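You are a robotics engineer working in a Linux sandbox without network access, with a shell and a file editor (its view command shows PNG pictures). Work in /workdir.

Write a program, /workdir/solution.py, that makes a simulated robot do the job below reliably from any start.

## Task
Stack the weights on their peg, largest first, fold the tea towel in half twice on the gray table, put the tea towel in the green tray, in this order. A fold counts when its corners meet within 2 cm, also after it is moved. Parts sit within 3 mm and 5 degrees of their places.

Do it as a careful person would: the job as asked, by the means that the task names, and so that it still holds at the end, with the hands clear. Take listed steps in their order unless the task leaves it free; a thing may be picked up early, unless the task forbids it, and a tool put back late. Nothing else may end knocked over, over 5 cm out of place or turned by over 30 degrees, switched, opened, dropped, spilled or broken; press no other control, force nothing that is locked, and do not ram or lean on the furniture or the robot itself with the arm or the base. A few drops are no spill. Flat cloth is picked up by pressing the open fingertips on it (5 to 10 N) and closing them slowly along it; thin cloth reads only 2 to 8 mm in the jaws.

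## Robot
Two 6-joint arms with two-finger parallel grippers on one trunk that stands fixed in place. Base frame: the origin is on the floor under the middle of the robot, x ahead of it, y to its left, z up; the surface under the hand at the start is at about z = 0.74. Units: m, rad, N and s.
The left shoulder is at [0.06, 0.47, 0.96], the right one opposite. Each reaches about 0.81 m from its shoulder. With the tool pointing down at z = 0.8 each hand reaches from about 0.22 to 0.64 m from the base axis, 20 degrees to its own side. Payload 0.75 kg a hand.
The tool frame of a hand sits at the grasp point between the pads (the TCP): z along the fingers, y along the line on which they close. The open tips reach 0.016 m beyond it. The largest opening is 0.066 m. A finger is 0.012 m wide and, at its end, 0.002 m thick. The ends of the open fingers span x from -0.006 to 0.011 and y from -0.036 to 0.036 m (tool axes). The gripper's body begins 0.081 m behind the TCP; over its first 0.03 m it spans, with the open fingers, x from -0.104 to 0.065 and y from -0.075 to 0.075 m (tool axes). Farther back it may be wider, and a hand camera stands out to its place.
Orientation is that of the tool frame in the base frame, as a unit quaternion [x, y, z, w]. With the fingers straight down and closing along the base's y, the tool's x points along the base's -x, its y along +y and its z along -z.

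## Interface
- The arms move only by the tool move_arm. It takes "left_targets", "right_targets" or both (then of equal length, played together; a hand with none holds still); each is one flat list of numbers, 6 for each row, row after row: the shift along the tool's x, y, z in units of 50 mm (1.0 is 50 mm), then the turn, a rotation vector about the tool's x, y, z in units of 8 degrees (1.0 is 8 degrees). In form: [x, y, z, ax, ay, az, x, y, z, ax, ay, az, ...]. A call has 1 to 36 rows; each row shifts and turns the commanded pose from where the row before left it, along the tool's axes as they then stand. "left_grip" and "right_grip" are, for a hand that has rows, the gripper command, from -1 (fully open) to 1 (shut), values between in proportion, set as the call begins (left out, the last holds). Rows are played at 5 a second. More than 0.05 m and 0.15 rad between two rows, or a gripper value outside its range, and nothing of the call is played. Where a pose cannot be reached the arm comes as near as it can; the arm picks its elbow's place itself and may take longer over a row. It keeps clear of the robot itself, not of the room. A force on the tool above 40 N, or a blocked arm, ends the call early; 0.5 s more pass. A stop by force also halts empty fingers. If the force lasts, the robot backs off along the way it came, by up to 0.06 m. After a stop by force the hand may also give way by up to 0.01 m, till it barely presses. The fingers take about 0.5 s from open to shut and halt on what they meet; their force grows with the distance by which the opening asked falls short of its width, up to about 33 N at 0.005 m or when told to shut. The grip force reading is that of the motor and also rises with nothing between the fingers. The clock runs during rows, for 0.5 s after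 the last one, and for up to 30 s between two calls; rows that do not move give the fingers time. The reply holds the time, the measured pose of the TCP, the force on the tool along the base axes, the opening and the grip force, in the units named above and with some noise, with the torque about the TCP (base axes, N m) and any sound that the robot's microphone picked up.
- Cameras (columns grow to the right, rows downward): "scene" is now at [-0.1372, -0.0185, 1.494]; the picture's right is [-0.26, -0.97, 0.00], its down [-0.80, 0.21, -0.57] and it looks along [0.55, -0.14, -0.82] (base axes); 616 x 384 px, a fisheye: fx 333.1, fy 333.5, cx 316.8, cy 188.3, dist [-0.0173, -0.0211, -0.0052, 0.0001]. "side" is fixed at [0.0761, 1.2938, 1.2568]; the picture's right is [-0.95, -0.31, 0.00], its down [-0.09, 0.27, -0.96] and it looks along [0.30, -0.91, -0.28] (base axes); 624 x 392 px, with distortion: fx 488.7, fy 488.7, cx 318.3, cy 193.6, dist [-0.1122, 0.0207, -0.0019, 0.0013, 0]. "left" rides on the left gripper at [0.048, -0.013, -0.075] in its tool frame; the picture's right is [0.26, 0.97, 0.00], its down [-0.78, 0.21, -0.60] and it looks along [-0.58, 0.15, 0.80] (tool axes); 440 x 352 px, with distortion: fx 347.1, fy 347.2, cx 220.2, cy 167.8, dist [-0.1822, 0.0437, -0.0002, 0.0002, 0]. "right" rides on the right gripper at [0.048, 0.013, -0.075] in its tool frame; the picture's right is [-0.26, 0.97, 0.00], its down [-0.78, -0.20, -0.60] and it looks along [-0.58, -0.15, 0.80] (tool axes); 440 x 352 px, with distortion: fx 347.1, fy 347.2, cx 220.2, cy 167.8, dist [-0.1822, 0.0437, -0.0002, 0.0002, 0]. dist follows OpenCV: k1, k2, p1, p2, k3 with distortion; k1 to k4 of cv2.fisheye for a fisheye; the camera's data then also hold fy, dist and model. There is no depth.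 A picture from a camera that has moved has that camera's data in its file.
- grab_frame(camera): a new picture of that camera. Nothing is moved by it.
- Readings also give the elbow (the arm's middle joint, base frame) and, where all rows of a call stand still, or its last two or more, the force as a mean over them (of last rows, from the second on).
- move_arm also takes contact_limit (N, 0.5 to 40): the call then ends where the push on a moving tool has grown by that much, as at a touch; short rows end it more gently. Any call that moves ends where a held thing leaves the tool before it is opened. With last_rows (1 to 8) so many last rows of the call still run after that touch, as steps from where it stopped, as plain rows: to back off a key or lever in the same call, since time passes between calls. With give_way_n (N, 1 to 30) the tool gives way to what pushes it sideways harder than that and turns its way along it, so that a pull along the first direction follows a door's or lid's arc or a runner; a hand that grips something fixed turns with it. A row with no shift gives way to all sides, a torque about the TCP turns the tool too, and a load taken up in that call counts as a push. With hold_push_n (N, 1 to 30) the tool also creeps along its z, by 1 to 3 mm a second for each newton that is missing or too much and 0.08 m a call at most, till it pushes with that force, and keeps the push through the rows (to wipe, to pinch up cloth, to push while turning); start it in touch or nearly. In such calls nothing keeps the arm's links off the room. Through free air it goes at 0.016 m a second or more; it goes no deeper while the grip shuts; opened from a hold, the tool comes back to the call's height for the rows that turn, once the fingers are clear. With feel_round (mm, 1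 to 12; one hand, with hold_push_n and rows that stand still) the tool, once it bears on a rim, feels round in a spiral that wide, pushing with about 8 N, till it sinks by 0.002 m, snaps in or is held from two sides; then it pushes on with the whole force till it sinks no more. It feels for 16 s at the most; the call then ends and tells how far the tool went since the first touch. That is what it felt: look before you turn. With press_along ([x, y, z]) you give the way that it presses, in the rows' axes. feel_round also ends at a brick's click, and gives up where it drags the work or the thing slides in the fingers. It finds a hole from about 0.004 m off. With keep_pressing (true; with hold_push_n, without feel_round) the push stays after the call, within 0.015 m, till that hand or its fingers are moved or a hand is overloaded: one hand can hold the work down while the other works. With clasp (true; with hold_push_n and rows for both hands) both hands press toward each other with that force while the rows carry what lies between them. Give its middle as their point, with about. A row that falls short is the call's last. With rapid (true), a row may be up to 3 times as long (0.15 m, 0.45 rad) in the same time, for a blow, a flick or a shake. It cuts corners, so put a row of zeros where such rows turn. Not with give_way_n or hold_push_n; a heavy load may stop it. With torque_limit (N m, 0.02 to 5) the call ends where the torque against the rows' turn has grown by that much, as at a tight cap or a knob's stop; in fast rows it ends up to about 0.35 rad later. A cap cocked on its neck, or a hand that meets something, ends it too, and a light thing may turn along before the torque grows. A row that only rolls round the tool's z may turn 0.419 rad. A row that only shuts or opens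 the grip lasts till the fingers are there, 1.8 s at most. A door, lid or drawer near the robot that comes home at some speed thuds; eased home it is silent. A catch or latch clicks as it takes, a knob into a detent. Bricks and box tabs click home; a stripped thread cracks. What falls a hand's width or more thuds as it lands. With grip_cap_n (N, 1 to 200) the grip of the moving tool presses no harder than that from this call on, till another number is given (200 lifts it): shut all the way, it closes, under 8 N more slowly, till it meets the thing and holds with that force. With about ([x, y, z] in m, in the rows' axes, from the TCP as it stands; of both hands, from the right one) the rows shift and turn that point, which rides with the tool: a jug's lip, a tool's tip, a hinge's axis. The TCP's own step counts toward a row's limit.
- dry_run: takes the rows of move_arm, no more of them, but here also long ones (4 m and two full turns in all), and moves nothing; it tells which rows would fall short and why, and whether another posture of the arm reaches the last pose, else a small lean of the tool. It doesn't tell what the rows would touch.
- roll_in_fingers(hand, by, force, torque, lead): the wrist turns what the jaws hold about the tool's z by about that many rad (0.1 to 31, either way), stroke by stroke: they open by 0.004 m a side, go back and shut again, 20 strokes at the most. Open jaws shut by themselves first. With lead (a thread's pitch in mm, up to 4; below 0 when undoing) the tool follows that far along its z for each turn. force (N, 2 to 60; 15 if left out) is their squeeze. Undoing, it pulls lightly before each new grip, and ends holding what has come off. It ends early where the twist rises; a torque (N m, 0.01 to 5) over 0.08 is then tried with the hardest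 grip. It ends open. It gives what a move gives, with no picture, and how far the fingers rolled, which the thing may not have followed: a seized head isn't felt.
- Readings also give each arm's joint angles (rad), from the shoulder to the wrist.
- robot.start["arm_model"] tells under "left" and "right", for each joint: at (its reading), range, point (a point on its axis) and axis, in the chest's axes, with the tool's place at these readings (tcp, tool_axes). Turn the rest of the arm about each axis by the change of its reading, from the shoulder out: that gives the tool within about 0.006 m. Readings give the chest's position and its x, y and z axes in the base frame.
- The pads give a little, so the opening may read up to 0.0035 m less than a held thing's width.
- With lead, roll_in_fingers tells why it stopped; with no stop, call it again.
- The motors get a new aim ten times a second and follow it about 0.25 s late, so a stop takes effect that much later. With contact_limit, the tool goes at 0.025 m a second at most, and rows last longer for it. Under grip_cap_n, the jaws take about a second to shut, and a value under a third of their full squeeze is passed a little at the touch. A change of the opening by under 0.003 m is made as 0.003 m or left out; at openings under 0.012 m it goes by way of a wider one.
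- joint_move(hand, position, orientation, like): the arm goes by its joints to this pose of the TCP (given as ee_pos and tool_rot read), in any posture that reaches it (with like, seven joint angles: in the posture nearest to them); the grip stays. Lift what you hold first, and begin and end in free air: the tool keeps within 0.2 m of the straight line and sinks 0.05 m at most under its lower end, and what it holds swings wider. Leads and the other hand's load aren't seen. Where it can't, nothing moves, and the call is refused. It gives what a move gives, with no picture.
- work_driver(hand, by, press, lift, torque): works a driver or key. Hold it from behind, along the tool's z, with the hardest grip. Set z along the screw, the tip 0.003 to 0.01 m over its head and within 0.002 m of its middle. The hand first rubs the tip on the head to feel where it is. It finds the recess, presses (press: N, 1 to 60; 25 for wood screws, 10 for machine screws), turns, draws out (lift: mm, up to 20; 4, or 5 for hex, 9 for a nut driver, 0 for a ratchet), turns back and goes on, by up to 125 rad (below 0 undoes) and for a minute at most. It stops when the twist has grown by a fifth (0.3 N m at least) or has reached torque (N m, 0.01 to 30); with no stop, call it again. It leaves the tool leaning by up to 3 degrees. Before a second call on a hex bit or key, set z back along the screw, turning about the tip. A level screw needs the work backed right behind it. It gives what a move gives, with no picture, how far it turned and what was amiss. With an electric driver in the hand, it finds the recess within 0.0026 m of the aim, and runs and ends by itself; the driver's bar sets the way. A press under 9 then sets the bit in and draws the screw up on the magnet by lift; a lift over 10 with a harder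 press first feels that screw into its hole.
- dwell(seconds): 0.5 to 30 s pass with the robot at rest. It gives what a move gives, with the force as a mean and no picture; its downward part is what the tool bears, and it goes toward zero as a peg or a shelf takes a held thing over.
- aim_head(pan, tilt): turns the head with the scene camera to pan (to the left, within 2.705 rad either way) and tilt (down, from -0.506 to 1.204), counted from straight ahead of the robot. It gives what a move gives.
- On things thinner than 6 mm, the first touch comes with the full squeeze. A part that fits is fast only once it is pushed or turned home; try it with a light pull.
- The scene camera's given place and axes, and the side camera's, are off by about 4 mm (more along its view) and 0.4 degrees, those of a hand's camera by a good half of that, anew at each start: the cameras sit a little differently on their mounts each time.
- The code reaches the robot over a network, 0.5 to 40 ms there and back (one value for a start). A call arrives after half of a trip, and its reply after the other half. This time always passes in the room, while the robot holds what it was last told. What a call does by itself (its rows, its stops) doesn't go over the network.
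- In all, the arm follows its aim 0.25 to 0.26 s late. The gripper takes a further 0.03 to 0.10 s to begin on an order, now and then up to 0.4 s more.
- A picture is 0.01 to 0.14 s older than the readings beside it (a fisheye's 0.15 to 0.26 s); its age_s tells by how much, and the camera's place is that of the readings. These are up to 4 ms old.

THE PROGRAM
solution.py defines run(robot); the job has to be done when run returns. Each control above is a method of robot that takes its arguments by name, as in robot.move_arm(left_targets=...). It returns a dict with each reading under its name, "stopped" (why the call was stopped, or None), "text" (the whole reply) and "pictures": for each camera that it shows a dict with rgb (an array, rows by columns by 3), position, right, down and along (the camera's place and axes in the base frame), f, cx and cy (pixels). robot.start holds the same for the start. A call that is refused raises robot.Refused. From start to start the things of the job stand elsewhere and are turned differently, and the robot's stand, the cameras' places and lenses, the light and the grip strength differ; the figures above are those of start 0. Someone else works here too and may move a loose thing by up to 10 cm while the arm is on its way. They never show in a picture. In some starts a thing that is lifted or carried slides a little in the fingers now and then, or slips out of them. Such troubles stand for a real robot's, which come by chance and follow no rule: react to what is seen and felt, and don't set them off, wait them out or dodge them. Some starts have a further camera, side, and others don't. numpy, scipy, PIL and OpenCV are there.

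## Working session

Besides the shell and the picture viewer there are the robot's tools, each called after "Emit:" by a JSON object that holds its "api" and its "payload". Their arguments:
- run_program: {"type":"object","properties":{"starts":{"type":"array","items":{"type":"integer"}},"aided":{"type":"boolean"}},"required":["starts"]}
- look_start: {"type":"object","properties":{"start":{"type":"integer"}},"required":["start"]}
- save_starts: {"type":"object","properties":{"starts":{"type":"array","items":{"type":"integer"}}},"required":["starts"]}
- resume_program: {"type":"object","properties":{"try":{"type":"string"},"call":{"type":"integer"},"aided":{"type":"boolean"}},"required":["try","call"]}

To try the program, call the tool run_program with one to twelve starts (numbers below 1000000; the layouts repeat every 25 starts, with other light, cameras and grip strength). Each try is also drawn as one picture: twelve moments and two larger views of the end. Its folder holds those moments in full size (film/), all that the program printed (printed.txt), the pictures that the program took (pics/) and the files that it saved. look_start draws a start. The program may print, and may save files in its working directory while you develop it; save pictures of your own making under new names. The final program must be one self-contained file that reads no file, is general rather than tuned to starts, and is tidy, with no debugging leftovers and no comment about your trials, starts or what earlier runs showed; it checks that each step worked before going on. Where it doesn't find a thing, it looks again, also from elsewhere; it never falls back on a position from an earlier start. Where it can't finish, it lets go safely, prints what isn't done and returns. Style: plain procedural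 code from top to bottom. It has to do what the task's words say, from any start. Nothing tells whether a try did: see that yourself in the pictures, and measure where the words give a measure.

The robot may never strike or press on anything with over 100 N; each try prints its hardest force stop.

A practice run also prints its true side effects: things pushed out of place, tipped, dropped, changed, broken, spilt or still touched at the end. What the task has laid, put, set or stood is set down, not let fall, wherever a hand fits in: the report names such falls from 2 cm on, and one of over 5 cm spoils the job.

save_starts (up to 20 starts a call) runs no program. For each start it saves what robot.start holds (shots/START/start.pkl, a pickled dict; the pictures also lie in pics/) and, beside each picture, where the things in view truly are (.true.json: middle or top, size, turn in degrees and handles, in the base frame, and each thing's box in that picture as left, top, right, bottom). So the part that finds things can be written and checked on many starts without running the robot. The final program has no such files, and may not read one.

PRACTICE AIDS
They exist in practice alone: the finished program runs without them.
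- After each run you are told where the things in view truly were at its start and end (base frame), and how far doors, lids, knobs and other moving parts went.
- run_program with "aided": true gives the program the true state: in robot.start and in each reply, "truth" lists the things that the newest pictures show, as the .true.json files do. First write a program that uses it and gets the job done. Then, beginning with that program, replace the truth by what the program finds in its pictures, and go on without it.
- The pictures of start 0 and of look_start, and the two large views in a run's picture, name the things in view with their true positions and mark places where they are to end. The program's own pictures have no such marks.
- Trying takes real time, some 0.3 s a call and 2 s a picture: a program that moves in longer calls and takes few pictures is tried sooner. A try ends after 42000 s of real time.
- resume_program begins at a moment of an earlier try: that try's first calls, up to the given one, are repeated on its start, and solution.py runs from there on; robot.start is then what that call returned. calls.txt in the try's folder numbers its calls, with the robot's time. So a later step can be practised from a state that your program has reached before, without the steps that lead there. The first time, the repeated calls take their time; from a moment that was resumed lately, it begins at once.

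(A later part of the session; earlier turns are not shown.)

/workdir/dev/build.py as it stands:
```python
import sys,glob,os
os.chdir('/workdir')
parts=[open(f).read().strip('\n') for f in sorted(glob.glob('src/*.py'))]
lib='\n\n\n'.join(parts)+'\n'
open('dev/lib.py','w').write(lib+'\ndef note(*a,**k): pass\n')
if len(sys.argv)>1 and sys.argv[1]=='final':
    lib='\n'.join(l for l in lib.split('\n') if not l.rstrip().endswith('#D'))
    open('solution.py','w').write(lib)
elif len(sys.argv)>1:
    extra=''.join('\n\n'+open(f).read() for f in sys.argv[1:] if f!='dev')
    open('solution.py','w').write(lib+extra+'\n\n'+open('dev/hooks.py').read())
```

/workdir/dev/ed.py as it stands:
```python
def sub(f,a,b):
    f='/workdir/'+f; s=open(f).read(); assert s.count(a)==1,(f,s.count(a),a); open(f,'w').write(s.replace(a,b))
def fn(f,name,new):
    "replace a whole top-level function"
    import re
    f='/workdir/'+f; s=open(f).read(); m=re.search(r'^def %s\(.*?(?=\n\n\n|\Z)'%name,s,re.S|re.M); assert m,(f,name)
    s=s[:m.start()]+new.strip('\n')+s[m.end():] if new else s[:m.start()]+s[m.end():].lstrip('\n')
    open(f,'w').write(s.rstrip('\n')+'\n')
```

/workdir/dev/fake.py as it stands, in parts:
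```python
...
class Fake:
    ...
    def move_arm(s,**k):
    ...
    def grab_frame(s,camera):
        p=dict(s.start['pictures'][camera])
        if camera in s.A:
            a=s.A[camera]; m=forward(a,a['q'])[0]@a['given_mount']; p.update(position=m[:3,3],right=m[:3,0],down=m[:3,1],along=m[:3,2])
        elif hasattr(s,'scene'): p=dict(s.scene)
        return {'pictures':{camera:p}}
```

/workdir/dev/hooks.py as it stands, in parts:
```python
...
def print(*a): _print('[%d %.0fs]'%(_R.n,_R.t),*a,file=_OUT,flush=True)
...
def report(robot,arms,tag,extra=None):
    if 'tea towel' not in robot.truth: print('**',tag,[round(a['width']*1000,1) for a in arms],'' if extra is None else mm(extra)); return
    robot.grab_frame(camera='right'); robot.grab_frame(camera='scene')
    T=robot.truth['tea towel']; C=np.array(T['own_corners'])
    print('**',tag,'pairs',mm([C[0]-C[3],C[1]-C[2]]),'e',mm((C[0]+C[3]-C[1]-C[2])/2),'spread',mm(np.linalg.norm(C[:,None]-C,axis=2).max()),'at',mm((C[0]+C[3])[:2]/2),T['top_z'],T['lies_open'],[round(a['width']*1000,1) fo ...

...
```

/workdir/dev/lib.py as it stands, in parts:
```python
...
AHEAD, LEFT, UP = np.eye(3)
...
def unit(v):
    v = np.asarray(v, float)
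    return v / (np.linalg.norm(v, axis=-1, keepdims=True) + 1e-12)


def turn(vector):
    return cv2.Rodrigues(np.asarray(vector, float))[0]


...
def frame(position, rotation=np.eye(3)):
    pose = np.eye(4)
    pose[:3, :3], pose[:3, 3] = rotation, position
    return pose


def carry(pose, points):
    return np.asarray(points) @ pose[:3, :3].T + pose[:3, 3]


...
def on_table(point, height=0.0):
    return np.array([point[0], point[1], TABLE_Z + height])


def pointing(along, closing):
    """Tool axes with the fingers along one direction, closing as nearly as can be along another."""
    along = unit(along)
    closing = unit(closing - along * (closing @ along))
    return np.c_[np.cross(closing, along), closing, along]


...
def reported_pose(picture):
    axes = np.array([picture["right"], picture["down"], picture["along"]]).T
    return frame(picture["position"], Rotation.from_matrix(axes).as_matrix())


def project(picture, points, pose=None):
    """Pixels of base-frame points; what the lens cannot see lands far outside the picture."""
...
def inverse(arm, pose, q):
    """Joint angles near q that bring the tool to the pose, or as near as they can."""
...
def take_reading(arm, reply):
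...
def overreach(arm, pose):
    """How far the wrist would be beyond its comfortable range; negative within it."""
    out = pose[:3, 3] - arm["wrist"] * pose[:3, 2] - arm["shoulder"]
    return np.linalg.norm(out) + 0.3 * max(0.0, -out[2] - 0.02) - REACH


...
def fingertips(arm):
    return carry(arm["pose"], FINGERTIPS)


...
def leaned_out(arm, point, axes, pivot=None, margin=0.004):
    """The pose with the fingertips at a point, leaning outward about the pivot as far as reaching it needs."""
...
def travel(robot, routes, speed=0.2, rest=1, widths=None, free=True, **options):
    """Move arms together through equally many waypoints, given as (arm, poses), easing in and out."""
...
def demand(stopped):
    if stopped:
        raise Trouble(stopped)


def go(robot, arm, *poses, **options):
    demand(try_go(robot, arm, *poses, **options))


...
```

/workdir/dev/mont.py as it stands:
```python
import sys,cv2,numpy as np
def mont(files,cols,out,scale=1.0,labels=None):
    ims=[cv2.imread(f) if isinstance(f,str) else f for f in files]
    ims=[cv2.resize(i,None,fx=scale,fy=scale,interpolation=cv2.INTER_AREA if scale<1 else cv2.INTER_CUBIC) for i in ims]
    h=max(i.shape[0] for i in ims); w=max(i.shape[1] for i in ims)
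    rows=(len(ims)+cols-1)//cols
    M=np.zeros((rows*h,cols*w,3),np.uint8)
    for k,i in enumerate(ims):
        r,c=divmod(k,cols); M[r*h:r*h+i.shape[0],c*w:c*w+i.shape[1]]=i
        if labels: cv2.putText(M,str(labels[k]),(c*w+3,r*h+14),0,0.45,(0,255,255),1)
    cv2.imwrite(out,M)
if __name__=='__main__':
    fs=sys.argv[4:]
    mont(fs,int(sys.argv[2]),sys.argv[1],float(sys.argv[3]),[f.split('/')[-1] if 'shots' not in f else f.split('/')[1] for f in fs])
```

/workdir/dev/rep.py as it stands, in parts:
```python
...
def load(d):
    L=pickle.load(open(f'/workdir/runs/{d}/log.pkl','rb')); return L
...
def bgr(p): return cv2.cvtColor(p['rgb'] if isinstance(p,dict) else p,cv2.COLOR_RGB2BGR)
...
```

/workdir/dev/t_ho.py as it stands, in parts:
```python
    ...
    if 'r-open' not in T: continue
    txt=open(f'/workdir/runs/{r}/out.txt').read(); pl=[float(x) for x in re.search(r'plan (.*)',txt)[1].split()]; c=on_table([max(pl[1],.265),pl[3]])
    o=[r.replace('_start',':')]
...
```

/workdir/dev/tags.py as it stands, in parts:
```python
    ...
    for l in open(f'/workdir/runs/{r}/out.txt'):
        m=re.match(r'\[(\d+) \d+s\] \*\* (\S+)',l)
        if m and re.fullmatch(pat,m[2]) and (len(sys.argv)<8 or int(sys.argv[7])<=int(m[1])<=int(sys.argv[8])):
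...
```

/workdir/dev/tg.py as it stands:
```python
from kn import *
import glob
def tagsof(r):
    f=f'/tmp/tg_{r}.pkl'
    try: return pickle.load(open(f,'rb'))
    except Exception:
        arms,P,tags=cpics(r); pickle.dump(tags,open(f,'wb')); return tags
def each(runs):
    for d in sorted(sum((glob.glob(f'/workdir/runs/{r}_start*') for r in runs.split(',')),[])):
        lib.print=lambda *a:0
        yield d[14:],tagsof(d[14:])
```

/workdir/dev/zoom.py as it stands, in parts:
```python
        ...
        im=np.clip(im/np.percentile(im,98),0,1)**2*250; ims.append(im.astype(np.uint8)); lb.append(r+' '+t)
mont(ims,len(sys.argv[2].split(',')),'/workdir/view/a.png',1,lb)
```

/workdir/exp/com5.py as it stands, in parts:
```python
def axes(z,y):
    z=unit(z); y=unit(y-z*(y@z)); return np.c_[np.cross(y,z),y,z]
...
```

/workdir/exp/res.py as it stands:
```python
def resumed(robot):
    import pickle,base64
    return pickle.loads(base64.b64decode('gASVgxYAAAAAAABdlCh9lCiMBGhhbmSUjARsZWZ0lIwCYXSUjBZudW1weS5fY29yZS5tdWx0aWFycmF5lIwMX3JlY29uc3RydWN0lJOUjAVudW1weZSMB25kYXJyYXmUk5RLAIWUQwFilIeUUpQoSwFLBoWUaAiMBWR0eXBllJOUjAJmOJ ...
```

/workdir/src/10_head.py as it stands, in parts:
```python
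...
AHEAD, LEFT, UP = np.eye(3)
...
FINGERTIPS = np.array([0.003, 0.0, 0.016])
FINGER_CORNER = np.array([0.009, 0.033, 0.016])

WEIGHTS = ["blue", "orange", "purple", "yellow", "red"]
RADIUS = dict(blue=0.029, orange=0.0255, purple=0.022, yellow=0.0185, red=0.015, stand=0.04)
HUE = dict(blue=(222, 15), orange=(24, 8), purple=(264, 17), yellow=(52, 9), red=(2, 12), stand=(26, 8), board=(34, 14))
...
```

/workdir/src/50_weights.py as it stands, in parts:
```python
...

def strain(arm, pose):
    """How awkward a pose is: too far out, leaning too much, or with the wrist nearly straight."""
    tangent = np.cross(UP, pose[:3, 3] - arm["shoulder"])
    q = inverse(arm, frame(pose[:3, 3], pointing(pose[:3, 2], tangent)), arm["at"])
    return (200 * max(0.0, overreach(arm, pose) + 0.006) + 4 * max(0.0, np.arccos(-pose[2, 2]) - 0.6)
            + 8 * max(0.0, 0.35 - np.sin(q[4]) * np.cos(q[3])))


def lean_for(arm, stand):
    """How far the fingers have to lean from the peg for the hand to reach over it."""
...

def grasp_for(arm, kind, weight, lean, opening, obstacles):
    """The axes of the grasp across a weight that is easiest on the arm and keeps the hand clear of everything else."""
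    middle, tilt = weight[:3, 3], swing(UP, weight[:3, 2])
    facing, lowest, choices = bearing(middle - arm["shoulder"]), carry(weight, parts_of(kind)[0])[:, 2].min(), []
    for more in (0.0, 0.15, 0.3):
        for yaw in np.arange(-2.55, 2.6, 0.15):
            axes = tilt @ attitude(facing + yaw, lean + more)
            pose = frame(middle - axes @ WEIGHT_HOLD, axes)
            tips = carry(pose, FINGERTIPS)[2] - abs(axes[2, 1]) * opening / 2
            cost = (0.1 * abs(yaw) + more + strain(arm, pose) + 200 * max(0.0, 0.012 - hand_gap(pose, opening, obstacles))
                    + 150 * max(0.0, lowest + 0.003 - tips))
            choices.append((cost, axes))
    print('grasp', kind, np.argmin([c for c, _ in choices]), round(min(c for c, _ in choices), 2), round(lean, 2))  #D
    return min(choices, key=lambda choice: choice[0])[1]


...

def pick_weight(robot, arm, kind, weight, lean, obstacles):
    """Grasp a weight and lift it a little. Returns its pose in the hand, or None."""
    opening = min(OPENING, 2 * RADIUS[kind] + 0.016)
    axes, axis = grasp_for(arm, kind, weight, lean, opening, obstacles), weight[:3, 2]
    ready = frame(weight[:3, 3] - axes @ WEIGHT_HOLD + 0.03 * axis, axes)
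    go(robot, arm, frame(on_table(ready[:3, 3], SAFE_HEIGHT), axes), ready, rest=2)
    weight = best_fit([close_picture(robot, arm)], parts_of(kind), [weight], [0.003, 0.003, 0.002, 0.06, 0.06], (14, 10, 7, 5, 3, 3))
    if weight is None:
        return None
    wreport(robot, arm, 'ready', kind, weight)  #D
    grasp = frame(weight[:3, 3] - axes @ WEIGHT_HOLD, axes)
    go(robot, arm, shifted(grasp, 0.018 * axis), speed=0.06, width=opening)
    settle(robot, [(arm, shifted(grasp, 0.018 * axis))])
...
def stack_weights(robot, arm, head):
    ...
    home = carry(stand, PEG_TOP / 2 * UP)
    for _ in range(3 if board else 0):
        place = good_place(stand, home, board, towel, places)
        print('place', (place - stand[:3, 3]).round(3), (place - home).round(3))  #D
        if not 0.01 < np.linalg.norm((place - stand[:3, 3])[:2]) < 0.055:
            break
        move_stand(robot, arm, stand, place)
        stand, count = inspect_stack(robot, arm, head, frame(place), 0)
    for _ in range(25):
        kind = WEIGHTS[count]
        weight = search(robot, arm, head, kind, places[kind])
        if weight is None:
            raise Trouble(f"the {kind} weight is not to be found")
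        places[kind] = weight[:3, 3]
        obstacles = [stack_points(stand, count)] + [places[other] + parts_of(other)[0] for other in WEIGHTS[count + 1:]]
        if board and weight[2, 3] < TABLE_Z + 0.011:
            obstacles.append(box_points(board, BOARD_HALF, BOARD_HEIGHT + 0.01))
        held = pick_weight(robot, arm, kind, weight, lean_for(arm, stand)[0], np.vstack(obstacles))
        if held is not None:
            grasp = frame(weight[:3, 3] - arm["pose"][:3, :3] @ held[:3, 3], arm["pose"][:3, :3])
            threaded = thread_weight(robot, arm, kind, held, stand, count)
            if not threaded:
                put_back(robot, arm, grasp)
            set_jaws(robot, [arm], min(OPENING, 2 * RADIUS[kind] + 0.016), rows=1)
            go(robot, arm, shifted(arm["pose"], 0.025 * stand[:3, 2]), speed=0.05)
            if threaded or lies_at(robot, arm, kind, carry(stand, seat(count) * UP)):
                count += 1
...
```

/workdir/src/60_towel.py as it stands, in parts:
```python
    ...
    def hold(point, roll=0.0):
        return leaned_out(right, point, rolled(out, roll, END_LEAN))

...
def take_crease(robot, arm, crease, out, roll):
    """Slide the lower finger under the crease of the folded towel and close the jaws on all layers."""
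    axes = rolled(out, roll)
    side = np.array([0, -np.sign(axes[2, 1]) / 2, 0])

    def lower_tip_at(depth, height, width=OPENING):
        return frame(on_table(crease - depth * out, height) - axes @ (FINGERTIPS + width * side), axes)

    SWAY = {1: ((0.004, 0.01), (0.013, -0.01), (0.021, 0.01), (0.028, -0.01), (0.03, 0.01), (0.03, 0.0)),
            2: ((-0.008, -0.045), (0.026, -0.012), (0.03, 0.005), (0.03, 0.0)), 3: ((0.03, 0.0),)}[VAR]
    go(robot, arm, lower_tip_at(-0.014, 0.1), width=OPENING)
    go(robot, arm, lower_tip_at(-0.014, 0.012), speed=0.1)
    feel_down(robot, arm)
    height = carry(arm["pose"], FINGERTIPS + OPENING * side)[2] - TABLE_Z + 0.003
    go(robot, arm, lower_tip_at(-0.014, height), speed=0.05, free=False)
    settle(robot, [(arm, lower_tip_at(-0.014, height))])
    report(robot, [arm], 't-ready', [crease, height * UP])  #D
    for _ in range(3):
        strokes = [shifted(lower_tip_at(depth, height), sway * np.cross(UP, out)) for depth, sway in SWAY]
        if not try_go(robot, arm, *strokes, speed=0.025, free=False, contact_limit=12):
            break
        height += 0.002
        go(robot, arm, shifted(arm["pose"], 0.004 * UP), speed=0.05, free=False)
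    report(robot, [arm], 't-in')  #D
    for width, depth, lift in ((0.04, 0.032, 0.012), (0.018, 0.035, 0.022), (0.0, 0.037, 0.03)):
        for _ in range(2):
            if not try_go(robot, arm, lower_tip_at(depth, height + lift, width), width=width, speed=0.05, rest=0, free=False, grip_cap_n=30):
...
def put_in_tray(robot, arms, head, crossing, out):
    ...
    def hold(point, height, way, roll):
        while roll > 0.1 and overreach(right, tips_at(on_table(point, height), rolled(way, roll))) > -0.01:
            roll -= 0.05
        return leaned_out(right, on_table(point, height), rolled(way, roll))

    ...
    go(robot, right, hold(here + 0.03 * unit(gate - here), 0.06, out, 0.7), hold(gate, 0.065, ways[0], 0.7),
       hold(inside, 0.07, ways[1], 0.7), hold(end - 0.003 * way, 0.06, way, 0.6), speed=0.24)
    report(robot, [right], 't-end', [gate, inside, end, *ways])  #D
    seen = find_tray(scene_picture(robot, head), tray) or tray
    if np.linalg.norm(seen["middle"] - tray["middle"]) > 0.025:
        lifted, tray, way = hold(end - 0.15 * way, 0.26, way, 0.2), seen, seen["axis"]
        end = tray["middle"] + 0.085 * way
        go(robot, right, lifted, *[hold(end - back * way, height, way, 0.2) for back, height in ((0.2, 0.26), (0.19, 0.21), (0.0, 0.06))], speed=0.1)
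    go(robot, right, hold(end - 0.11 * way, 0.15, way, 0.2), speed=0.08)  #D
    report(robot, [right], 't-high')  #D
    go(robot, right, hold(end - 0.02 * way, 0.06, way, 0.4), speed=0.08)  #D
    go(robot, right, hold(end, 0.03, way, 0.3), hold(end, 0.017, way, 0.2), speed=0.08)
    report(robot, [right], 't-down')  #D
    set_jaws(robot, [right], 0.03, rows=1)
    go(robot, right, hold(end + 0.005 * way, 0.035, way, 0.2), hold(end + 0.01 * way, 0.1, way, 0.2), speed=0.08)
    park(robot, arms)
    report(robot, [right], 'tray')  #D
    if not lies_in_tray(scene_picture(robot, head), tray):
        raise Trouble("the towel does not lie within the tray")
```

```bash
cd /workdir/dev && cat > /tmp/e1.py <<'E'
from ed import *
T='src/60_towel.py'
sub(T,'''    SWAY = {1: ((0.004, 0.01), (0.013, -0.01), (0.021, 0.01), (0.028, -0.01), (0.03, 0.01), (0.03, 0.0)),
            2: ((-0.008, -0.045), (0.026, -0.012), (0.03, 0.005), (0.03, 0.0)), 3: ((0.03, 0.0),)}[VAR]
''','''    zigzag = (0.004, 0.01), (0.013, -0.01), (0.021, 0.01), (0.028, -0.01), (0.03, 0.01), (0.03, 0.0)
''')
sub(T,'for depth, sway in SWAY]','for depth, sway in zigzag]')
sub(T,'''    go(robot, right, hold(end - 0.11 * way, 0.15, way, 0.2), speed=0.08)  #D
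    report(robot, [right], 't-high')  #D
    go(robot, right, hold(end - 0.02 * way, 0.06, way, 0.4), speed=0.08)  #D
''','')
W='src/50_weights.py'
fn(W,'strain','''
def strain(arm, pose):
    """How awkward a pose is: too far out, too near the trunk, leaning too much, or with the wrist nearly straight."""
    tangent = np.cross(UP, pose[:3, 3] - arm["shoulder"])
    q = inverse(arm, frame(pose[:3, 3], pointing(pose[:3, 2], tangent)), arm["at"])
    rearmost = carry(pose, HAND_OUTLINE)[:, 0].min()
    return (200 * max(0.0, overreach(arm, pose) + 0.006) + 100 * max(0.0, TRUNK_FRONT - rearmost)
            + 4 * max(0.0, np.arccos(-pose[2, 2]) - 0.6) + 8 * max(0.0, 0.35 - np.sin(q[4]) * np.cos(q[3])))
''')
sub('src/10_head.py','''FINGER_CORNER = np.array([0.009, 0.033, 0.016])
''','''FINGER_CORNER = np.array([0.009, 0.033, 0.016])
HAND_OUTLINE = np.array([[-0.104, 0.0, -0.1], [0.065, 0.0, -0.1], [0.0, -0.075, -0.1], [0.0, 0.075, -0.1]])
TRUNK_FRONT = 0.178
''')
sub(W,'''def grasp_for(arm, kind, weight, lean, opening, obstacles):
    """The axes of the grasp across a weight that is easiest on the arm and keeps the hand clear of everything else."""''','''def grasp_for(arm, kind, weight, lean, opening, obstacles, tried):
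    """The axes of a grasp across a weight that is easy on the arm, clear of everything else and unlike those tried."""''')
sub(W,'''                    + 150 * max(0.0, lowest + 0.003 - tips))''','''                    + 150 * max(0.0, lowest + 0.003 - tips) + 0.3 * sum(axes[:, 0] @ other[:, 0] > 0.97 for other in tried))''')
sub(W,'''def pick_weight(robot, arm, kind, weight, lean, obstacles):
    """Grasp a weight and lift it a little. Returns its pose in the hand, or None."""''','''def pick_weight(robot, arm, kind, weight, lean, obstacles, tried):
    """Grasp a weight and lift it a little, adding the grasp to those tried. Returns its pose in the hand, or None."""''')
sub(W,'''grasp_for(arm, kind, weight, lean, opening, obstacles), weight[:3, 2]
''','''grasp_for(arm, kind, weight, lean, opening, obstacles, tried), weight[:3, 2]
    tried.append(axes)
''')
sub(W,'''    for _ in range(25):
        kind = WEIGHTS[count]''','''    tried = {kind: [] for kind in WEIGHTS}
    for _ in range(25):
        kind = WEIGHTS[count]''')
sub(W,'np.vstack(obstacles))\n','np.vstack(obstacles), tried[kind])\n')
E
PYTHONPATH=. python3 /tmp/e1.py && cd .. && python3 dev/build.py; for r in 031_start36 030_start26 029_start12 031_start37 031_start28; do echo == $r; grep -E '\*\*|plan|rucks|gaps' runs/$r/out.txt | cut -c1-200 | head -22; done; cat dev/t_f1.py; ls exp | tail -20
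```

```text
== 031_start36
[253 317s] rucks [1,1]
[253 317s] gaps [-2,7,15,22,29,39]
[253 317s] gaps [284,301,314,322,327,327]
[255 317s] ** flat pairs [[-316,10,0],[-316,9,-1]] e [-2,444,-1] spread 553 at [417,272] 0.743 1.0 [65.9, 65.9] [[416,234,740],[420,-141,740]]
[266 335s] ** pinch pairs [[-271,6,0],[-276,7,-1]] e [-4,442,-1] spread 528 at [416,272] 0.757 0.9 [2.3, 4.4] 
[266 335s] plan 0.21800000000000008 0.23999999999999994 -0.24001182299995008 -0.18073041856022215 0.052060369707139766
[270 342s] ** hang pairs [[-42,27,-13],[-24,7,0]] e [-2,431,15] spread 449 at [211,262] 0.951 0.15 [2.3, 1.9] [[210,230,939],[211,-149,939]]
[273 347s] ** fold1 pairs [[-39,11,0],[-7,7,0]] e [29,440,0] spread 449 at [294,274] 0.769 0.51 [2.3, 1.9] 
[282 360s] ** r-open pairs [[-41,9,0],[1,7,3]] e [28,439,-4] spread 447 at [294,268] 0.881 0.36 [2.1, 55.0] 
[286 363s] ** r-mid pairs [[-41,9,0],[1,7,2]] e [27,439,-3] spread 447 at [294,268] 0.887 0.36 [2.1, 18.1] 
[289 365s] ** r-in pairs [[-41,9,0],[1,7,3]] e [27,439,-3] spread 447 at [294,268] 0.885 0.36 [2.1, 18.1] 
[293 366s] ** r-shut pairs [[-41,9,0],[1,8,4]] e [27,438,-2] spread 447 at [294,268] 0.885 0.36 [2.1, 2.3] 
[299 375s] ** up pairs [[-40,8,0],[-2,14,3]] e [-2,318,-232] spread 403 at [266,45] 1.0 0.34 [65.7, 2.3] 
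[306 381s] ** half pairs [[-40,8,0],[25,39,-21]] e [9,78,-90] spread 144 at [266,45] 0.85 0.28 [65.7, 2.3] 
[313 386s] ** down pairs [[-40,5,0],[10,4,-11]] e [1,2,-21] spread 40 at [257,50] 0.774 0.25 [65.7, 2.3] [[2,1,11]]
[317 391s] ** fold2 pairs [[-41,5,0],[8,2,-2]] e [8,-3,-3] spread 41 at [258,50] 0.769 0.26 [65.7, 65.9] 
[331 417s] ** nudged pairs [[-41,5,0],[8,2,-2]] e [9,-4,-3] spread 41 at [254,122] 0.767 0.27 [65.7, 65.9] 
[345 434s] ** t-ready pairs [[-41,5,0],[8,2,-2]] e [9,-4,-3] spread 41 at [254,122] 0.767 0.27 [65.9] [[322,-93,740],[0,0,6]]
[348 440s] ** t-in pairs [[-41,5,0],[8,2,-2]] e [10,-3,-3] spread 41 at [254,122] 0.772 0.26 [65.9] 
[354 443s] ** t-shut pairs [[-41,5,0],[8,2,-2]] e [10,-3,-3] spread 41 at [254,122] 0.791 0.26 [2.9] 
[358 447s] ** t-end pairs [[-34,-6,0],[2,5,-2]] e [8,6,-4] spread 35 at [350,-301] 0.823 0.25 [2.9] [[402,-245,740],[450,-392,740],[470,-454,740],[319,-948,0],[312,-950,0],[311,-950,0]]
[362 450s] ** t-high pairs [[-34,-6,0],[2,5,-2]] e [8,5,-3] spread 35 at [350,-302] 0.918 0.13 [2.9] 
== 030_start26
[252 330s] rucks [0,1]
[252 330s] gaps [15,19,24,31,37,43]
[252 330s] gaps [294,311,325,333,338,338]
[254 330s] ** flat pairs [[-316,9,0],[-315,10,-1]] e [-3,444,-1] spread 553 at [467,272] 0.743 1.0 [65.9, 65.9] [[473,234,740],[472,-141,740]]
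[266 349s] ** pinch pairs [[-276,10,0],[-276,9,-1]] e [-3,442,-1] spread 530 at [465,272] 0.756 0.91 [5.1, 5.3] 
[266 349s] plan 0.2360000000000001 0.25999999999999995 -0.1877187708495024 -0.17 0.0401622445818968
[271 361s] ** fold1 pairs [[-34,16,0],[-3,12,1]] e [18,437,-1] spread 451 at [280,270] 0.767 0.5 [2.1, 2.1] 
[280 374s] ** r-open pairs [[-35,15,0],[-15,11,7]] e [1,434,-8] spread 448 at [282,264] 0.885 0.33 [2.1, 54.9] 
[284 377s] ** r-mid pairs [[-35,15,0],[-15,11,9]] e [1,434,-8] spread 448 at [282,264] 0.884 0.33 [2.1, 17.9] 
[287 379s] ** r-in pairs [[-35,15,0],[-6,13,6]] e [6,435,-8] spread 449 at [282,264] 0.888 0.33 [2.1, 17.9] 
[291 381s] ** r-shut pairs [[-35,15,0],[-5,13,5]] e [7,435,-8] spread 449 at [282,264] 0.888 0.33 [2.1, 2.3] 
[297 390s] ** up pairs [[-36,14,0],[-7,19,1]] e [-26,302,-238] spread 401 at [271,12] 1.006 0.3 [65.9, 2.5] 
[304 396s] ** half pairs [[-36,13,0],[12,35,-9]] e [0,91,-103] spread 158 at [270,10] 0.854 0.26 [65.9, 2.5] 
[311 401s] ** down pairs [[-35,13,0],[11,1,-12]] e [0,1,-28] spread 41 at [269,14] 0.786 0.26 [65.9, 2.5] [[2,3,13]]
[315 405s] ** fold2 pairs [[-36,14,0],[10,-1,-2]] e [9,-2,-5] spread 39 at [269,7] 0.788 0.26 [65.9, 65.7] 
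[326 429s] ** nudged pairs [[-36,13,0],[10,-1,-2]] e [10,-2,-5] spread 38 at [263,142] 0.787 0.26 [65.9, 65.7] 
[341 446s] ** t-ready pairs [[-36,13,0],[10,-1,-2]] e [10,-2,-5] spread 38 at [263,142] 0.787 0.26 [65.0] [[302,-234,740],[0,0,4]]
[349 454s] ** t-in pairs [[-36,13,0],[10,-1,-2]] e [10,-2,-5] spread 38 at [263,142] 0.787 0.26 [65.7] 
[355 458s] ** t-shut pairs [[-36,13,0],[10,-1,-2]] e [10,-2,-5] spread 38 at [263,142] 0.787 0.26 [0.0] 
[370 479s] ** t-ready pairs [[-36,13,0],[10,-1,-2]] e [10,-2,-5] spread 38 at [263,142] 0.787 0.26 [65.9] [[340,-119,740],[0,0,4]]
[373 482s] ** t-in pairs [[-36,13,0],[10,-1,-2]] e [10,-2,-5] spread 38 at [263,142] 0.787 0.26 [65.9] 
[379 486s] ** t-shut pairs [[-36,13,0],[10,-1,-2]] e [10,-2,-5] spread 38 at [263,142] 0.787 0.26 [0.0] 
== 029_start12
[278 368s] gaps [9,14,21,28,35,40]
[278 368s] gaps [293,311,323,332,336,337]
[280 368s] ** flat pairs [[-316,10,0],[-316,9,-1]] e [-2,444,-1] spread 553 at [517,272] 0.743 1.0 [65.7, 65.9] [[523,237,740],[521,-139,740]]
[291 387s] ** pinch pairs [[-249,8,0],[-280,4,-1]] e [-17,441,-1] spread 529 at [504,275] 0.759 0.88 [2.1, 3.1] 
[291 387s] plan 0.28200000000000014 0.31 -0.42834196361466187 -0.21 0.0041771589549065916
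[296 398s] ** fold1 pairs [[-41,7,0],[-10,2,0]] e [16,440,0] spread 445 at [330,232] 0.769 0.49 [2.1, 2.1] 
[305 411s] ** r-open pairs [[-40,6,0],[-1,5,4]] e [15,440,-7] spread 445 at [333,226] 0.883 0.35 [2.1, 16.1] 
[308 413s] ** r-in pairs [[-40,6,0],[3,5,3]] e [12,438,-6] spread 444 at [333,226] 0.883 0.34 [2.1, 16.1] 
[312 416s] ** r-shut pairs [[-40,6,0],[2,6,4]] e [13,439,-5] spread 445 at [333,226] 0.884 0.34 [2.1, 2.4] 
[319 425s] ** up pairs [[-38,4,0],[3,12,4]] e [-6,316,-233] spread 399 at [322,-37] 1.003 0.32 [65.9, 2.4] 
[323 428s] ** half pairs [[-38,4,0],[10,3,4]] e [19,112,-94] spread 151 at [322,-37] 0.85 0.29 [65.9, 2.4] 
[336 439s] ** down pairs [[-38,4,0],[9,3,1]] e [18,20,-18] spread 49 at [319,-40] 0.774 0.27 [65.9, 2.7] [[373,-70,755],[373,-70,755]]
[341 443s] ** fold2 pairs [[-38,3,0],[8,4,-2]] e [18,16,-3] spread 45 at [318,-40] 0.768 0.27 [65.9, 65.9] 
[356 460s] ** t-ready pairs [[-38,3,0],[8,4,-2]] e [18,16,-3] spread 45 at [318,-40] 0.768 0.27 [65.9] [[387,-252,740],[0,0,1]]
[359 463s] ** t-in pairs [[-38,2,0],[8,5,-2]] e [18,16,-3] spread 45 at [317,-32] 0.771 0.26 [65.9] 
[365 467s] ** t-shut pairs [[-39,3,0],[8,5,-2]] e [19,17,-3] spread 46 at [316,-30] 0.783 0.26 [3.5] 
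[370 474s] ** t-gate pairs [[-10,-34,17],[2,10,3]] e [-1,28,14] spread 51 at [526,-262] 0.827 0.22 [3.2] [[691,-318,740],[649,-401,740],[625,-462,740],[889,-459,0],[459,-888,0],[47,-999,0]]
[374 478s] ** t-over pairs [[-32,-9,16],[7,8,-1]] e [17,30,5] spread 52 at [545,-250] 0.825 0.22 [3.2] 
[377 481s] ** t-down pairs [[-36,5,0],[10,5,-2]] e [23,26,-3] spread 53 at [563,-270] 0.782 0.25 [3.4] 
[384 492s] ** tray pairs [[-36,6,0],[9,6,-2]] e [22,26,-3] spread 52 at [563,-269] 0.778 0.26 [65.9] 
== 031_start37
[277 357s] rucks [-1,-1]
[277 357s] gaps [9,15,23,31,38,43]
[277 357s] gaps [293,310,323,332,336,337]
[279 357s] ** flat pairs [[-316,9,0],[-315,9,-1]] e [-3,443,-1] spread 553 at [517,272] 0.743 1.0 [66.0, 66.0] [[520,234,740],[519,-140,740]]
[290 375s] ** pinch pairs [[-278,10,0],[-277,9,-1]] e [-4,444,-1] spread 533 at [515,272] 0.757 0.92 [6.0, 5.0] 
[290 375s] plan 0.28200000000000014 0.31 -0.4125268924607976 -0.21 0.004231300973190834
[294 383s] ** hang pairs [[-11,12,2],[-8,13,-2]] e [-2,442,0] spread 455 at [252,232] 0.951 0.08 [2.0, 2.0] [[255,194,937],[254,-179,939]]
[297 387s] ** fold1 pairs [[1,13,0],[-3,14,1]] e [6,442,-1] spread 456 at [316,236] 0.769 0.51 [2.0, 2.0] 
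[306 400s] ** r-open pairs [[2,13,0],[-60,25,26]] e [14,424,-13] spread 443 at [322,228] 0.883 0.36 [2.0, 55.2] 
[310 404s] ** r-mid pairs [[2,13,0],[-62,14,27]] e [10,422,-14] spread 436 at [322,228] 0.883 0.35 [2.0, 18.4] 
[313 405s] ** r-in pairs [[2,13,0],[-57,20,27]] e [15,422,-14] spread 439 at [322,228] 0.883 0.35 [2.0, 18.4] 
[317 407s] ** r-shut pairs [[2,13,0],[-55,22,25]] e [20,420,-14] spread 438 at [322,228] 0.882 0.35 [2.0, 1.4] 
[322 413s] ** r-open pairs [[2,13,0],[-60,26,25]] e [16,424,-13] spread 443 at [322,228] 0.882 0.36 [2.0, 54.6] 
[326 416s] ** r-mid pairs [[2,13,0],[-61,23,26]] e [15,423,-13] spread 441 at [322,228] 0.881 0.35 [2.0, 17.6] 
[329 418s] ** r-in pairs [[2,13,0],[-59,25,26]] e [16,423,-13] spread 442 at [322,228] 0.882 0.35 [2.0, 17.6] 
[333 419s] ** r-shut pairs [[2,13,0],[-59,22,25]] e [17,420,-13] spread 438 at [322,228] 0.881 0.35 [2.0, 1.6] 
[338 425s] ** r-open pairs [[2,13,0],[-60,27,25]] e [16,424,-13] spread 444 at [322,228] 0.88 0.36 [2.0, 54.8] 
[342 428s] ** r-mid pairs [[2,13,0],[-59,24,26]] e [15,424,-13] spread 442 at [322,228] 0.88 0.35 [2.0, 15.6] 
[345 430s] ** r-in pairs [[2,13,0],[-58,25,26]] e [15,424,-13] spread 443 at [322,228] 0.88 0.35 [2.0, 18.6] 
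[349 432s] ** r-shut pairs [[2,13,0],[-60,26,25]] e [16,424,-13] spread 443 at [322,228] 0.88 0.35 [2.0, 1.2] 
[354 437s] ** r-open pairs [[2,13,0],[-58,28,25]] e [16,424,-13] spread 445 at [322,228] 0.879 0.36 [2.0, 55.0] 
[358 440s] ** r-mid pairs [[2,13,0],[-59,27,25]] e [15,424,-13] spread 444 at [322,228] 0.878 0.36 [2.0, 18.0] 
== 031_start28
[271 350s] rucks [2,2]
[271 350s] gaps [57,60,68,69,73,78]
[271 350s] gaps [326,345,360,370,375,375]
[273 350s] ** flat pairs [[-316,0,0],[-315,0,-1]] e [-14,443,-1] spread 552 at [431,220] 0.743 1.0 [65.9, 65.9] [[433,183,740],[442,-190,740]]
[284 367s] ** pinch pairs [[-277,2,0],[-279,1,-1]] e [-14,442,-1] spread 531 at [428,221] 0.759 0.91 [5.5, 3.1] 
[284 367s] plan 0.2320000000000001 0.24999999999999994 -0.29693684142190124 -0.17 0.04641246902559352
[288 375s] ** hang pairs [[-21,11,0],[-40,10,-6]] e [-12,442,-7] spread 454 at [218,268] 0.951 0.13 [2.3, 2.0] [[208,240,938],[213,-142,939]]
[291 379s] ** fold1 pairs [[-7,11,0],[-2,11,1]] e [20,441,-1] spread 452 at [286,276] 0.771 0.5 [2.3, 2.0] 
[300 391s] ** r-open pairs [[-7,11,0],[2,12,2]] e [31,440,-1] spread 453 at [286,270] 0.874 0.38 [2.0, 55.0] 
[304 394s] ** r-mid pairs [[-7,11,0],[2,12,2]] e [31,440,-1] spread 453 at [286,270] 0.875 0.38 [2.0, 17.9] 
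[307 396s] ** r-in pairs [[-7,11,0],[2,12,2]] e [31,440,-1] spread 453 at [286,270] 0.874 0.38 [2.0, 17.9] 
[311 398s] ** r-shut pairs [[-7,11,0],[3,12,2]] e [32,440,-1] spread 453 at [286,270] 0.875 0.38 [2.0, 2.3] 
[317 407s] ** up pairs [[-5,10,0],[-9,12,2]] e [-45,332,-214] spread 407 at [254,34] 0.999 0.34 [65.9, 2.3] 
[324 412s] ** half pairs [[-5,10,0],[31,-2,-23]] e [-44,45,-70] spread 100 at [254,34] 0.857 0.28 [65.9, 2.3] 
[330 416s] ** down pairs [[-5,10,0],[14,-2,1]] e [-41,11,-4] spread 54 at [254,36] 0.78 0.26 [65.9, 2.3] [[1,2,10]]
[334 420s] ** fold2 pairs [[-6,10,1],[19,-11,0]] e [-39,6,-2] spread 54 at [254,36] 0.77 0.27 [65.9, 65.9] 
[349 439s] ** t-ready pairs [[-6,10,1],[19,-11,0]] e [-39,6,-2] spread 54 at [254,36] 0.77 0.27 [65.9] [[316,-177,740],[0,0,4]]
[352 445s] ** t-in pairs [[-6,11,1],[18,-11,0]] e [-39,5,-2] spread 53 at [254,36] 0.77 0.26 [65.9] 
[358 449s] ** t-shut pairs [[-6,11,1],[21,-11,1]] e [-39,4,-3] spread 54 at [253,34] 0.79 0.25 [7.4] 
[362 453s] ** t-end pairs [[-9,10,0],[38,15,1]] e [-16,-8,-3] spread 41 at [460,-368] 0.828 0.24 [7.4] [[538,-273,740],[570,-424,740],[596,-485,740],[729,-685,0],[409,-913,0],[337,-942,0]]
[366 456s] ** t-high pairs [[-9,11,0],[41,10,1]] e [-15,-12,-2] spread 42 at [460,-368] 0.907 0.13 [7.0] 
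[370 461s] ** t-down pairs [[-9,11,0],[39,10,1]] e [-16,-12,-3] spread 42 at [460,-368] 0.782 0.24 [7.4] 
from tg import *
for r,T in each(sys.argv[1]):
    if 'fold1' not in T: continue
    o=[r.replace('_start',':')]
    for t in('pinch','hang','fold1'):
        if t not in T: continue
        C=T[t]['C']; L,R=[fingertips(a) for a in T[t]['arms']]; k=[0,2] if t=='hang' else [0]
        o.append(t+' L'+mm([(C[0]-L)[k],(C[3]-L)[k]]).replace('],[',' ').replace('[','').replace(']','')+' R'+mm([(C[1]-R)[k],(C[2]-R)[k]]).replace('],[',' ').replace('[','').replace(']',''))
        if t=='pinch': o.append('w%.1f,%.1f'%tuple(a['width']*1000 for a in T[t]['arms']))
    print(' | '.join(o))
cloth15.py
cloth2.py
cloth3.py
cloth4.py
cloth5.py
cloth6.py
cloth7.py
cloth8.py
cloth9.py
com2.py
com3.py
com4.py
com5.py
common.py
hyst.py
known.py
res.py
w1.py
w2.py
w3.py
```

```bash
cd /workdir/dev && python3 t_f1.py 030,031 && python3 mkresume.py 031_start36 266 && cd .. && cat > exp/f1.py <<'E'
def run(robot):
    arms,head,W=resumed(robot)
    for a in arms: take_reading(a,play_still(robot,a))
    corner=on_table([0.265,-0.1807])
    left, right = (fingertips(arm) for arm in arms)
    square = turn(np.cross(unit(left - right), LEFT)[2] * UP)
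    starts = [corner - 0.04 * AHEAD + (0.032 + span) * LEFT for span in (np.linalg.norm(left - right), 0.0)]
    holds = [(arm, on_table(fingertips(arm)), start, square @ arm["pose"][:3, :3]) for arm, start in zip(arms, starts)]
    demand(travel(robot, [(arm, [leaned_out(arm, here + lift, axes, AHEAD) for lift in ([0, 0, 0.12], [-0.02, 0, 0.2])])
                          for arm, here, _, axes in holds], speed=0.1))
    def rep(tag):
        robot.grab_frame(camera='left')
        if 'side' in SIDE: robot.grab_frame(camera='side')
        report(robot, arms, tag, [fingertips(arm) for arm in arms]+[a['force']/1000 for a in arms])
    for tag,pull,roll in (('h0',0,0),('h1',0.006,0),('h2',0.012,0),('h3',0.006,-0.3),('h4',0.006,0.3),('h5',0.006,0)):
        demand(travel(robot, [(arm, [leaned_out(arm, start + [0.03, pull*(k==0), 0.2], turn(roll*(k==0)*AHEAD)@axes)]) for k,(arm, _, start, axes) in enumerate(holds)], speed=0.12, rest=3))
        rep(tag)
    slope = [[-0.015, 0, 0.2],[-0.015, 0, 0.157], [0.01, 0, 0.14], [0.058, 0, 0.13], [0.11,0,0.078],[0.16, 0, 0.027], [0.178, 0, 0.013]]
    for i,step in enumerate(slope):
        demand(travel(robot, [(arm, [leaned_out(arm, start + step+0.006*(k==0)*LEFT, axes, AHEAD)]) for k,(arm, _, start, axes) in enumerate(holds)], speed=0.1))
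        if i>1: rep('s%d'%i)
SIDE=[]
def play_still(robot,a):
    try:
        if not SIDE: robot.grab_frame(camera='side'); SIDE.append('side')
    except robot.Refused: SIDE.append('no')
    return robot.move_arm(**{a['hand']+'_targets':[0]*6})
E
python3 dev/build.py exp/res.py exp/f1.py; ls runs | tail -30
```

```text
030:26 | pinch L-145 131 R-138 138 | w5.1,5.3 | fold1 L-141 -107 R-142 -139
030:27 | pinch L-140 138 R-134 141 | w7.4,4.2 | fold1 L-134 -131 R-136 -133
030:32 | pinch L-141 137 R-140 137 | w4.6,4.3 | fold1 L-140 -136 R-148 -146
030:33 | pinch L-143 131 R-136 138 | w4.1,5.8 | fold1 L-141 -137 R-141 -135
030:34 | pinch L-136 142 R-140 135 | w2.9,4.6 | fold1 L-130 -130 R-144 -140
030:38 | pinch L-142 134 R-138 136 | w2.0,1.7 | fold1 L-142 -143 R-142 -139
030:40 | pinch L-141 137 R-137 137 | w4.3,4.3 | fold1 L-138 -135 R-137 -134
030:43 | pinch L-140 137 R-134 141 | w2.0,4.2 | fold1 L-135 -132 R-137 -132
030:44 | pinch L-143 135 R-141 135 | w4.2,4.9 | fold1 L-138 -131 R-145 -141
030:45 | pinch L-145 133 R-136 138 | w5.9,1.9 | fold1 L-131 -129 R-138 -135
030:46 | pinch L-139 139 R-140 135 | w6.0,4.7 | fold1 L-135 -130 R-141 -139
031:25 | pinch L-144 132 R-142 133 | w3.7,4.8 | hang L-3,-142 -2,-144 R-8,-147 0,-146 | fold1 L-136 -137 R-142 -140
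031:28 | pinch L-140 137 R-136 143 | w5.5,3.1 | hang L-1,-144 20,-144 R-3,-141 37,-135 | fold1 L-127 -120 R-139 -137
031:30 | pinch L-148 128 R-145 129 | w2.5,5.3 | hang L-46,-131 38,-134 R-7,-147 -5,-147 | fold1 L-144 -143 R-150 -149
031:31 | pinch L-142 138 R-141 133 | w3.7,4.0 | hang L2,-143 5,-146 R-6,-145 -4,-145 | fold1 L-135 -133 R-146 -142
031:35 | pinch L-133 143 R-133 143 | w5.3,3.7 | hang L8,-144 18,-146 R0,-146 7,-146 | fold1 L-120 -117 R-136 -134
031:36 | pinch L-131 140 R-137 139 | w2.3,4.4 | hang L-20,-136 22,-123 R-10,-145 14,-145 | fold1 L-132 -93 R-141 -134
031:37 | pinch L-143 135 R-136 141 | w6.0,5.0 | hang L-8,-142 3,-144 R-4,-146 4,-144 | fold1 L-132 -133 R-138 -135
031:39 | pinch L-138 138 R-141 135 | w2.0,4.4 | hang L-13,-143 4,-145 R-5,-146 -1,-146 | fold1 L-130 -124 R-143 -141
031:47 | pinch L-141 135 R-137 139 | w4.8,5.4 | hang L-16,-141 5,-144 R-6,-146 0,-146 | fold1 L-125 -126 R-139 -137
031:59 | pinch L-134 142 R-139 135 | w2.8,3.1 | hang L4,-144 9,-147 R-3,-145 0,-145 | fold1 L-131 -135 R-144 -143
031:65 | pinch L-142 137 R-138 136 | w4.4,4.3 | hang L-4,-142 5,-144 R-7,-147 -1,-147 | fold1 L-138 -134 R-138 -134
031:74 | pinch L-141 138 R-137 138 | w4.0,4.1 | hang L-12,-141 3,-144 R-3,-147 0,-146 | fold1 L-139 -140 R-138 -134
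029_start18
029_start22
029_start23
029_start3
029_start4
029_start6
030_start26
030_start27
030_start32
030_start33
030_start34
030_start38
030_start40
030_start43
030_start44
030_start45
030_start46
030_start49
031_start25
031_start28
031_start30
031_start31
031_start35
031_start36
031_start37
031_start39
031_start47
031_start59
031_start65
031_start74
```

Emit:
{"api": "resume_program", "payload": {"try": "031_start36", "call": 266, "aided": true}}

```text
start 36: the program ran to its end; ended at 365 s after 61 calls; force stops 0; side effects: tea towel is still touched; picture: runs/032_start36/film.png
truly, at the start (base frame, m): peg stand middle [0.39, 0.308, 0.795], turned -174.0 degrees; blue pattern weight middle [0.549, 0.372, 0.756], turned 79.0 degrees; orange pattern weight middle [0.292, 0.282, 0.753], turned 88.0 degrees; purple pattern weight middle [0.522, 0.444, 0.756], turned 96.0 degrees; yellow pattern weight middle [0.381, 0.467, 0.756], turned 126.0 degrees; red pattern weight middle [0.452, 0.431, 0.756], turned 19.0 degrees; tea towel middle [0.421, 0.047, 0.741], its own corners [[0.259, 0.277, 0.741], [0.261, -0.167, 0.741], [0.577, -0.176, 0.742], [0.575, 0.267, 0.741]], 100% lying open; gray table top [0.582, -0.13, 0.74], turned 90.0 degrees; linen tray top [0.44, -0.371, 0.744], turned -74.0 degrees; weights board middle [0.402, 0.395, 0.744], turned 90.0 degrees
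truly, at the end (base frame, m): peg stand middle [0.387, 0.333, 0.795], turned -174.0 degrees; blue pattern weight middle [0.387, 0.333, 0.768], turned 76.0 degrees; orange pattern weight middle [0.387, 0.333, 0.782], turned 130.0 degrees; purple pattern weight middle [0.387, 0.333, 0.796], turned 76.0 degrees; yellow pattern weight middle [0.386, 0.333, 0.81], turned 49.0 degrees; red pattern weight middle [0.386, 0.333, 0.824], turned 10.0 degrees; tea towel middle [0.342, 0.048, 0.743], its own corners [[0.269, 0.278, 0.741], [0.26, -0.164, 0.741], [0.265, -0.169, 0.741], [0.305, 0.271, 0.741]], 50% lying open; gray table top [0.582, -0.13, 0.74], turned 90.0 degrees; linen tray top [0.44, -0.371, 0.744], turned -74.0 degrees; weights board middle [0.402, 0.395, 0.744], turned 90.0 degrees; green tray middle [0.44, -0.371, 0.755], turned -74.0 degrees
```

```bash
cd /workdir/dev && cut -c1-230 ../runs/032_start36/out.txt; cat pv.py; cat rep.py; ls ../runs/032_start36/pics | head -50
```

```text
[0 0s] VAR 1
[9 343s] ** h0 pairs [[-50,23,-14],[-6,6,0]] e [14,432,17] spread 447 at [259,260] 0.952 0.14 [2.3, 1.9] [[253,228,940],[252,-151,940],[2,-3,0],[2,3,-1]]
[14 345s] ** h1 pairs [[-48,23,-14],[-3,6,0]] e [12,433,15] spread 447 at [261,264] 0.954 0.13 [2.3, 1.9] [[255,233,940],[256,-148,942],[3,-5,0],[-2,-1,-1]]
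[19 346s] ** h2 pairs [[-42,25,-13],[-3,7,1]] e [6,431,14] spread 447 at [258,266] 0.953 0.11 [2.3, 1.9] [[254,238,940],[255,-147,942],[2,-8,0],[0,5,2]]
[24 348s] ** h3 pairs [[-52,28,-24],[-6,3,0]] e [10,427,17] spread 442 at [262,261] 0.953 0.09 [2.3, 1.9] [[255,235,939],[254,-149,939],[2,-6,0],[0,4,2]]
[29 351s] ** h4 pairs [[-33,16,-2],[-9,10,0]] e [1,437,15] spread 451 at [254,269] 0.957 0.13 [2.3, 1.9] [[256,233,940],[255,-149,939],[-1,0,-2],[-1,3,-1]]
[34 353s] ** h5 pairs [[-43,21,-10],[-4,7,0]] e [3,433,14] spread 448 at [256,266] 0.952 0.12 [2.3, 1.9] [[254,235,940],[255,-149,941],[2,-6,0],[-1,2,0]]
[41 358s] ** s2 pairs [[-44,23,-9],[-5,6,0]] e [25,432,11] spread 446 at [242,264] 0.892 0.16 [2.3, 1.9] [[236,234,881],[236,-149,880],[-3,-1,0],[-2,1,2]]
[46 360s] ** s3 pairs [[-74,26,-4],[-5,5,0]] e [37,431,3] spread 446 at [276,264] 0.883 0.21 [2.3, 1.9] [[284,235,870],[282,-148,872],[-2,-1,-1],[-3,1,0]]
[51 362s] ** s4 pairs [[-54,8,0],[-6,4,0]] e [25,439,0] spread 445 at [266,273] 0.831 0.37 [2.3, 1.9] [[335,235,818],[335,-147,818],[-3,1,0],[-1,0,1]]
[56 363s] ** s5 pairs [[-40,6,0],[-6,5,0]] e [23,441,0] spread 446 at [276,274] 0.783 0.48 [2.3, 1.9] [[386,235,768],[384,-148,767],[-3,0,0],[-3,1,1]]
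[61 365s] ** s6 pairs [[-36,7,0],[-5,5,0]] e [25,441,0] spread 447 at [287,274] 0.768 0.5 [2.3, 1.9] [[403,234,753],[401,-148,753],[-2,0,1],[-4,1,1]]
[61 365s] real 244 s, cpu 2 s
# pv.py run:call,call run:call ... [cols] -> view/a.png
from rep import *
ims=[];cols=4
for a in sys.argv[1:]:
    if ':' not in a: cols=int(a); continue
    r,cs=a.split(':'); arms,P=pics(load(r))
    for c in cs.split(','):
        p=min(P,key=lambda p:abs(p['call']-int(c))); im=bgr(p); im=np.clip(im*(190/np.percentile(im,92)),0,255).astype(np.uint8)
        im=cv2.resize(im,(440,int(im.shape[0]*440/im.shape[1]))); im=cv2.copyMakeBorder(im,0,352-im.shape[0],0,0,0)
        cv2.putText(im,f'{r} {p["call"]}',(3,345),0,.5,(0,255,255)); ims.append(im)
ims+=[ims[0]*0]*(-len(ims)%cols)
cv2.imwrite('../view/a.png',np.vstack([np.hstack(ims[i:i+cols]) for i in range(0,len(ims),cols)]))
import sys,pickle,types,glob
sys.path.insert(0,'/workdir/dev')
from lib import *
import lib
from mont import mont
np.set_printoptions(suppress=True,linewidth=200,precision=4)
def load(d):
    L=pickle.load(open(f'/workdir/runs/{d}/log.pkl','rb')); return L
def pics(L,arms=None):
    rob=types.SimpleNamespace(start=L[0][2])
    arms=arms or [make_arm(rob,h) for h in('left','right')]
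    out=[];T={t['name']:t for t in L[0][2].get('truth',[])};c=0
    for n,kw,r in L[1:]:
        if n=='note': continue
        c+=1
        T={**T,**{t['name']:t for t in r.get('truth',[])}}
        if 'left_ee_pos' in r: last=r
        if n=='grab_frame':
            rob.grab_frame=lambda camera:r
            if kw['camera'] in('scene','side'):
                p=dict(r['pictures'][kw['camera']]); p['pose']=reported_pose(p); p['hand']=kw['camera']
            else:
                a=arms[kw['camera']=='right']; take_reading(a,last); p=hand_picture(rob,a)
            p['T']=T; p['call']=c; out.append(p)
    return arms,out
def bgr(p): return cv2.cvtColor(p['rgb'] if isinstance(p,dict) else p,cv2.COLOR_RGB2BGR)
def dots(im,px,col=(0,255,0),s=1,r=12):
    for a in np.reshape(px,(-1,2)):
        if np.abs(a).max()<2000: cv2.circle(im,tuple((((a+.5)*s-.5)*16).astype(int)),r,col,-1,cv2.LINE_AA,4)
303_scene.json
303_scene.png
304_side.json
304_side.png
309_left.json
309_left.png
310_side.json
310_side.png
311_right.json
311_right.png
312_scene.json
312_scene.png
314_left.json
314_left.png
315_side.json
315_side.png
316_right.json
316_right.png
317_scene.json
317_scene.png
319_left.json
319_left.png
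320_side.json
320_side.png
321_right.json
321_right.png
322_scene.json
322_scene.png
324_left.json
324_left.png
325_side.json
325_side.png
326_right.json
326_right.png
327_scene.json
327_scene.png
329_left.json
329_left.png
330_side.json
330_side.png
331_right.json
331_right.png
332_scene.json
332_scene.png
334_left.json
334_left.png
335_side.json
335_side.png
336_right.json
336_right.png
```

```bash
cd /workdir/dev && cat > rv.py <<'E'
# rv.py RUN_startS tagregex cams cols scale [size]: pictures at tags of a resumed run
import re
from rep import *
run,pat,cams,cols,scale=sys.argv[1:6]; size=float(sys.argv[6]) if len(sys.argv)>6 else .5; which=sys.argv[7] if len(sys.argv)>7 else 'all'
ims=[];lb=[]
for r in run.split(','):
  L=[x for x in load(r)[1:] if x[0]!='note']
  for l in open(f'/workdir/runs/{r}/out.txt'):
    m=re.match(r'\[(\d+) \d+s\] \*\* (\S+)',l)
    if m and re.fullmatch(pat,m[2]):
        n=int(m[1]); T=[t for _,k,x in L[:n] for t in x.get('truth',[]) if t['name']=='tea towel'][-1]
        for cam in cams.split(','):
            Q=[x['pictures'][cam] for nm,k,x in L[max(0,n-5):n] if nm=='grab_frame' and k['camera']==cam]
            if not Q: continue
            p=dict(Q[-1]); p['pose']=reported_pose(p); im=bgr(p); C=np.array(T['own_corners']); c=dict(all=np.mean(T['corners'],0),L=C[[0,3]].mean(0)+[.05,0,0],R=C[[1,2]].mean(0))[which]; c[2]=(T['top_z']+.76)/2; px=project(p,[c])[0]
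            if cam in('side','scene'):
                k=int(p['f']*size/np.linalg.norm(c-p['pose'][:3,3])); im=cv2.resize(cv2.getRectSubPix(im,(k,int(k*.8)),(float(px[0]),float(px[1]))),(440,352),interpolation=cv2.INTER_CUBIC)
            im=(np.clip(im/np.percentile(im,98),0,1)**1.5*245).astype(np.uint8)
            ims.append(im); lb.append(f'{r[:3]} {m[2]} {cam}')
print(len(ims)); mont(ims,int(cols),'/workdir/view/a.png',float(scale),lb)
E
python3 rv.py 032_start36 'h0|h4|s3|s4' side,scene,left 3 0.8 .4 L
```

```text
12
```

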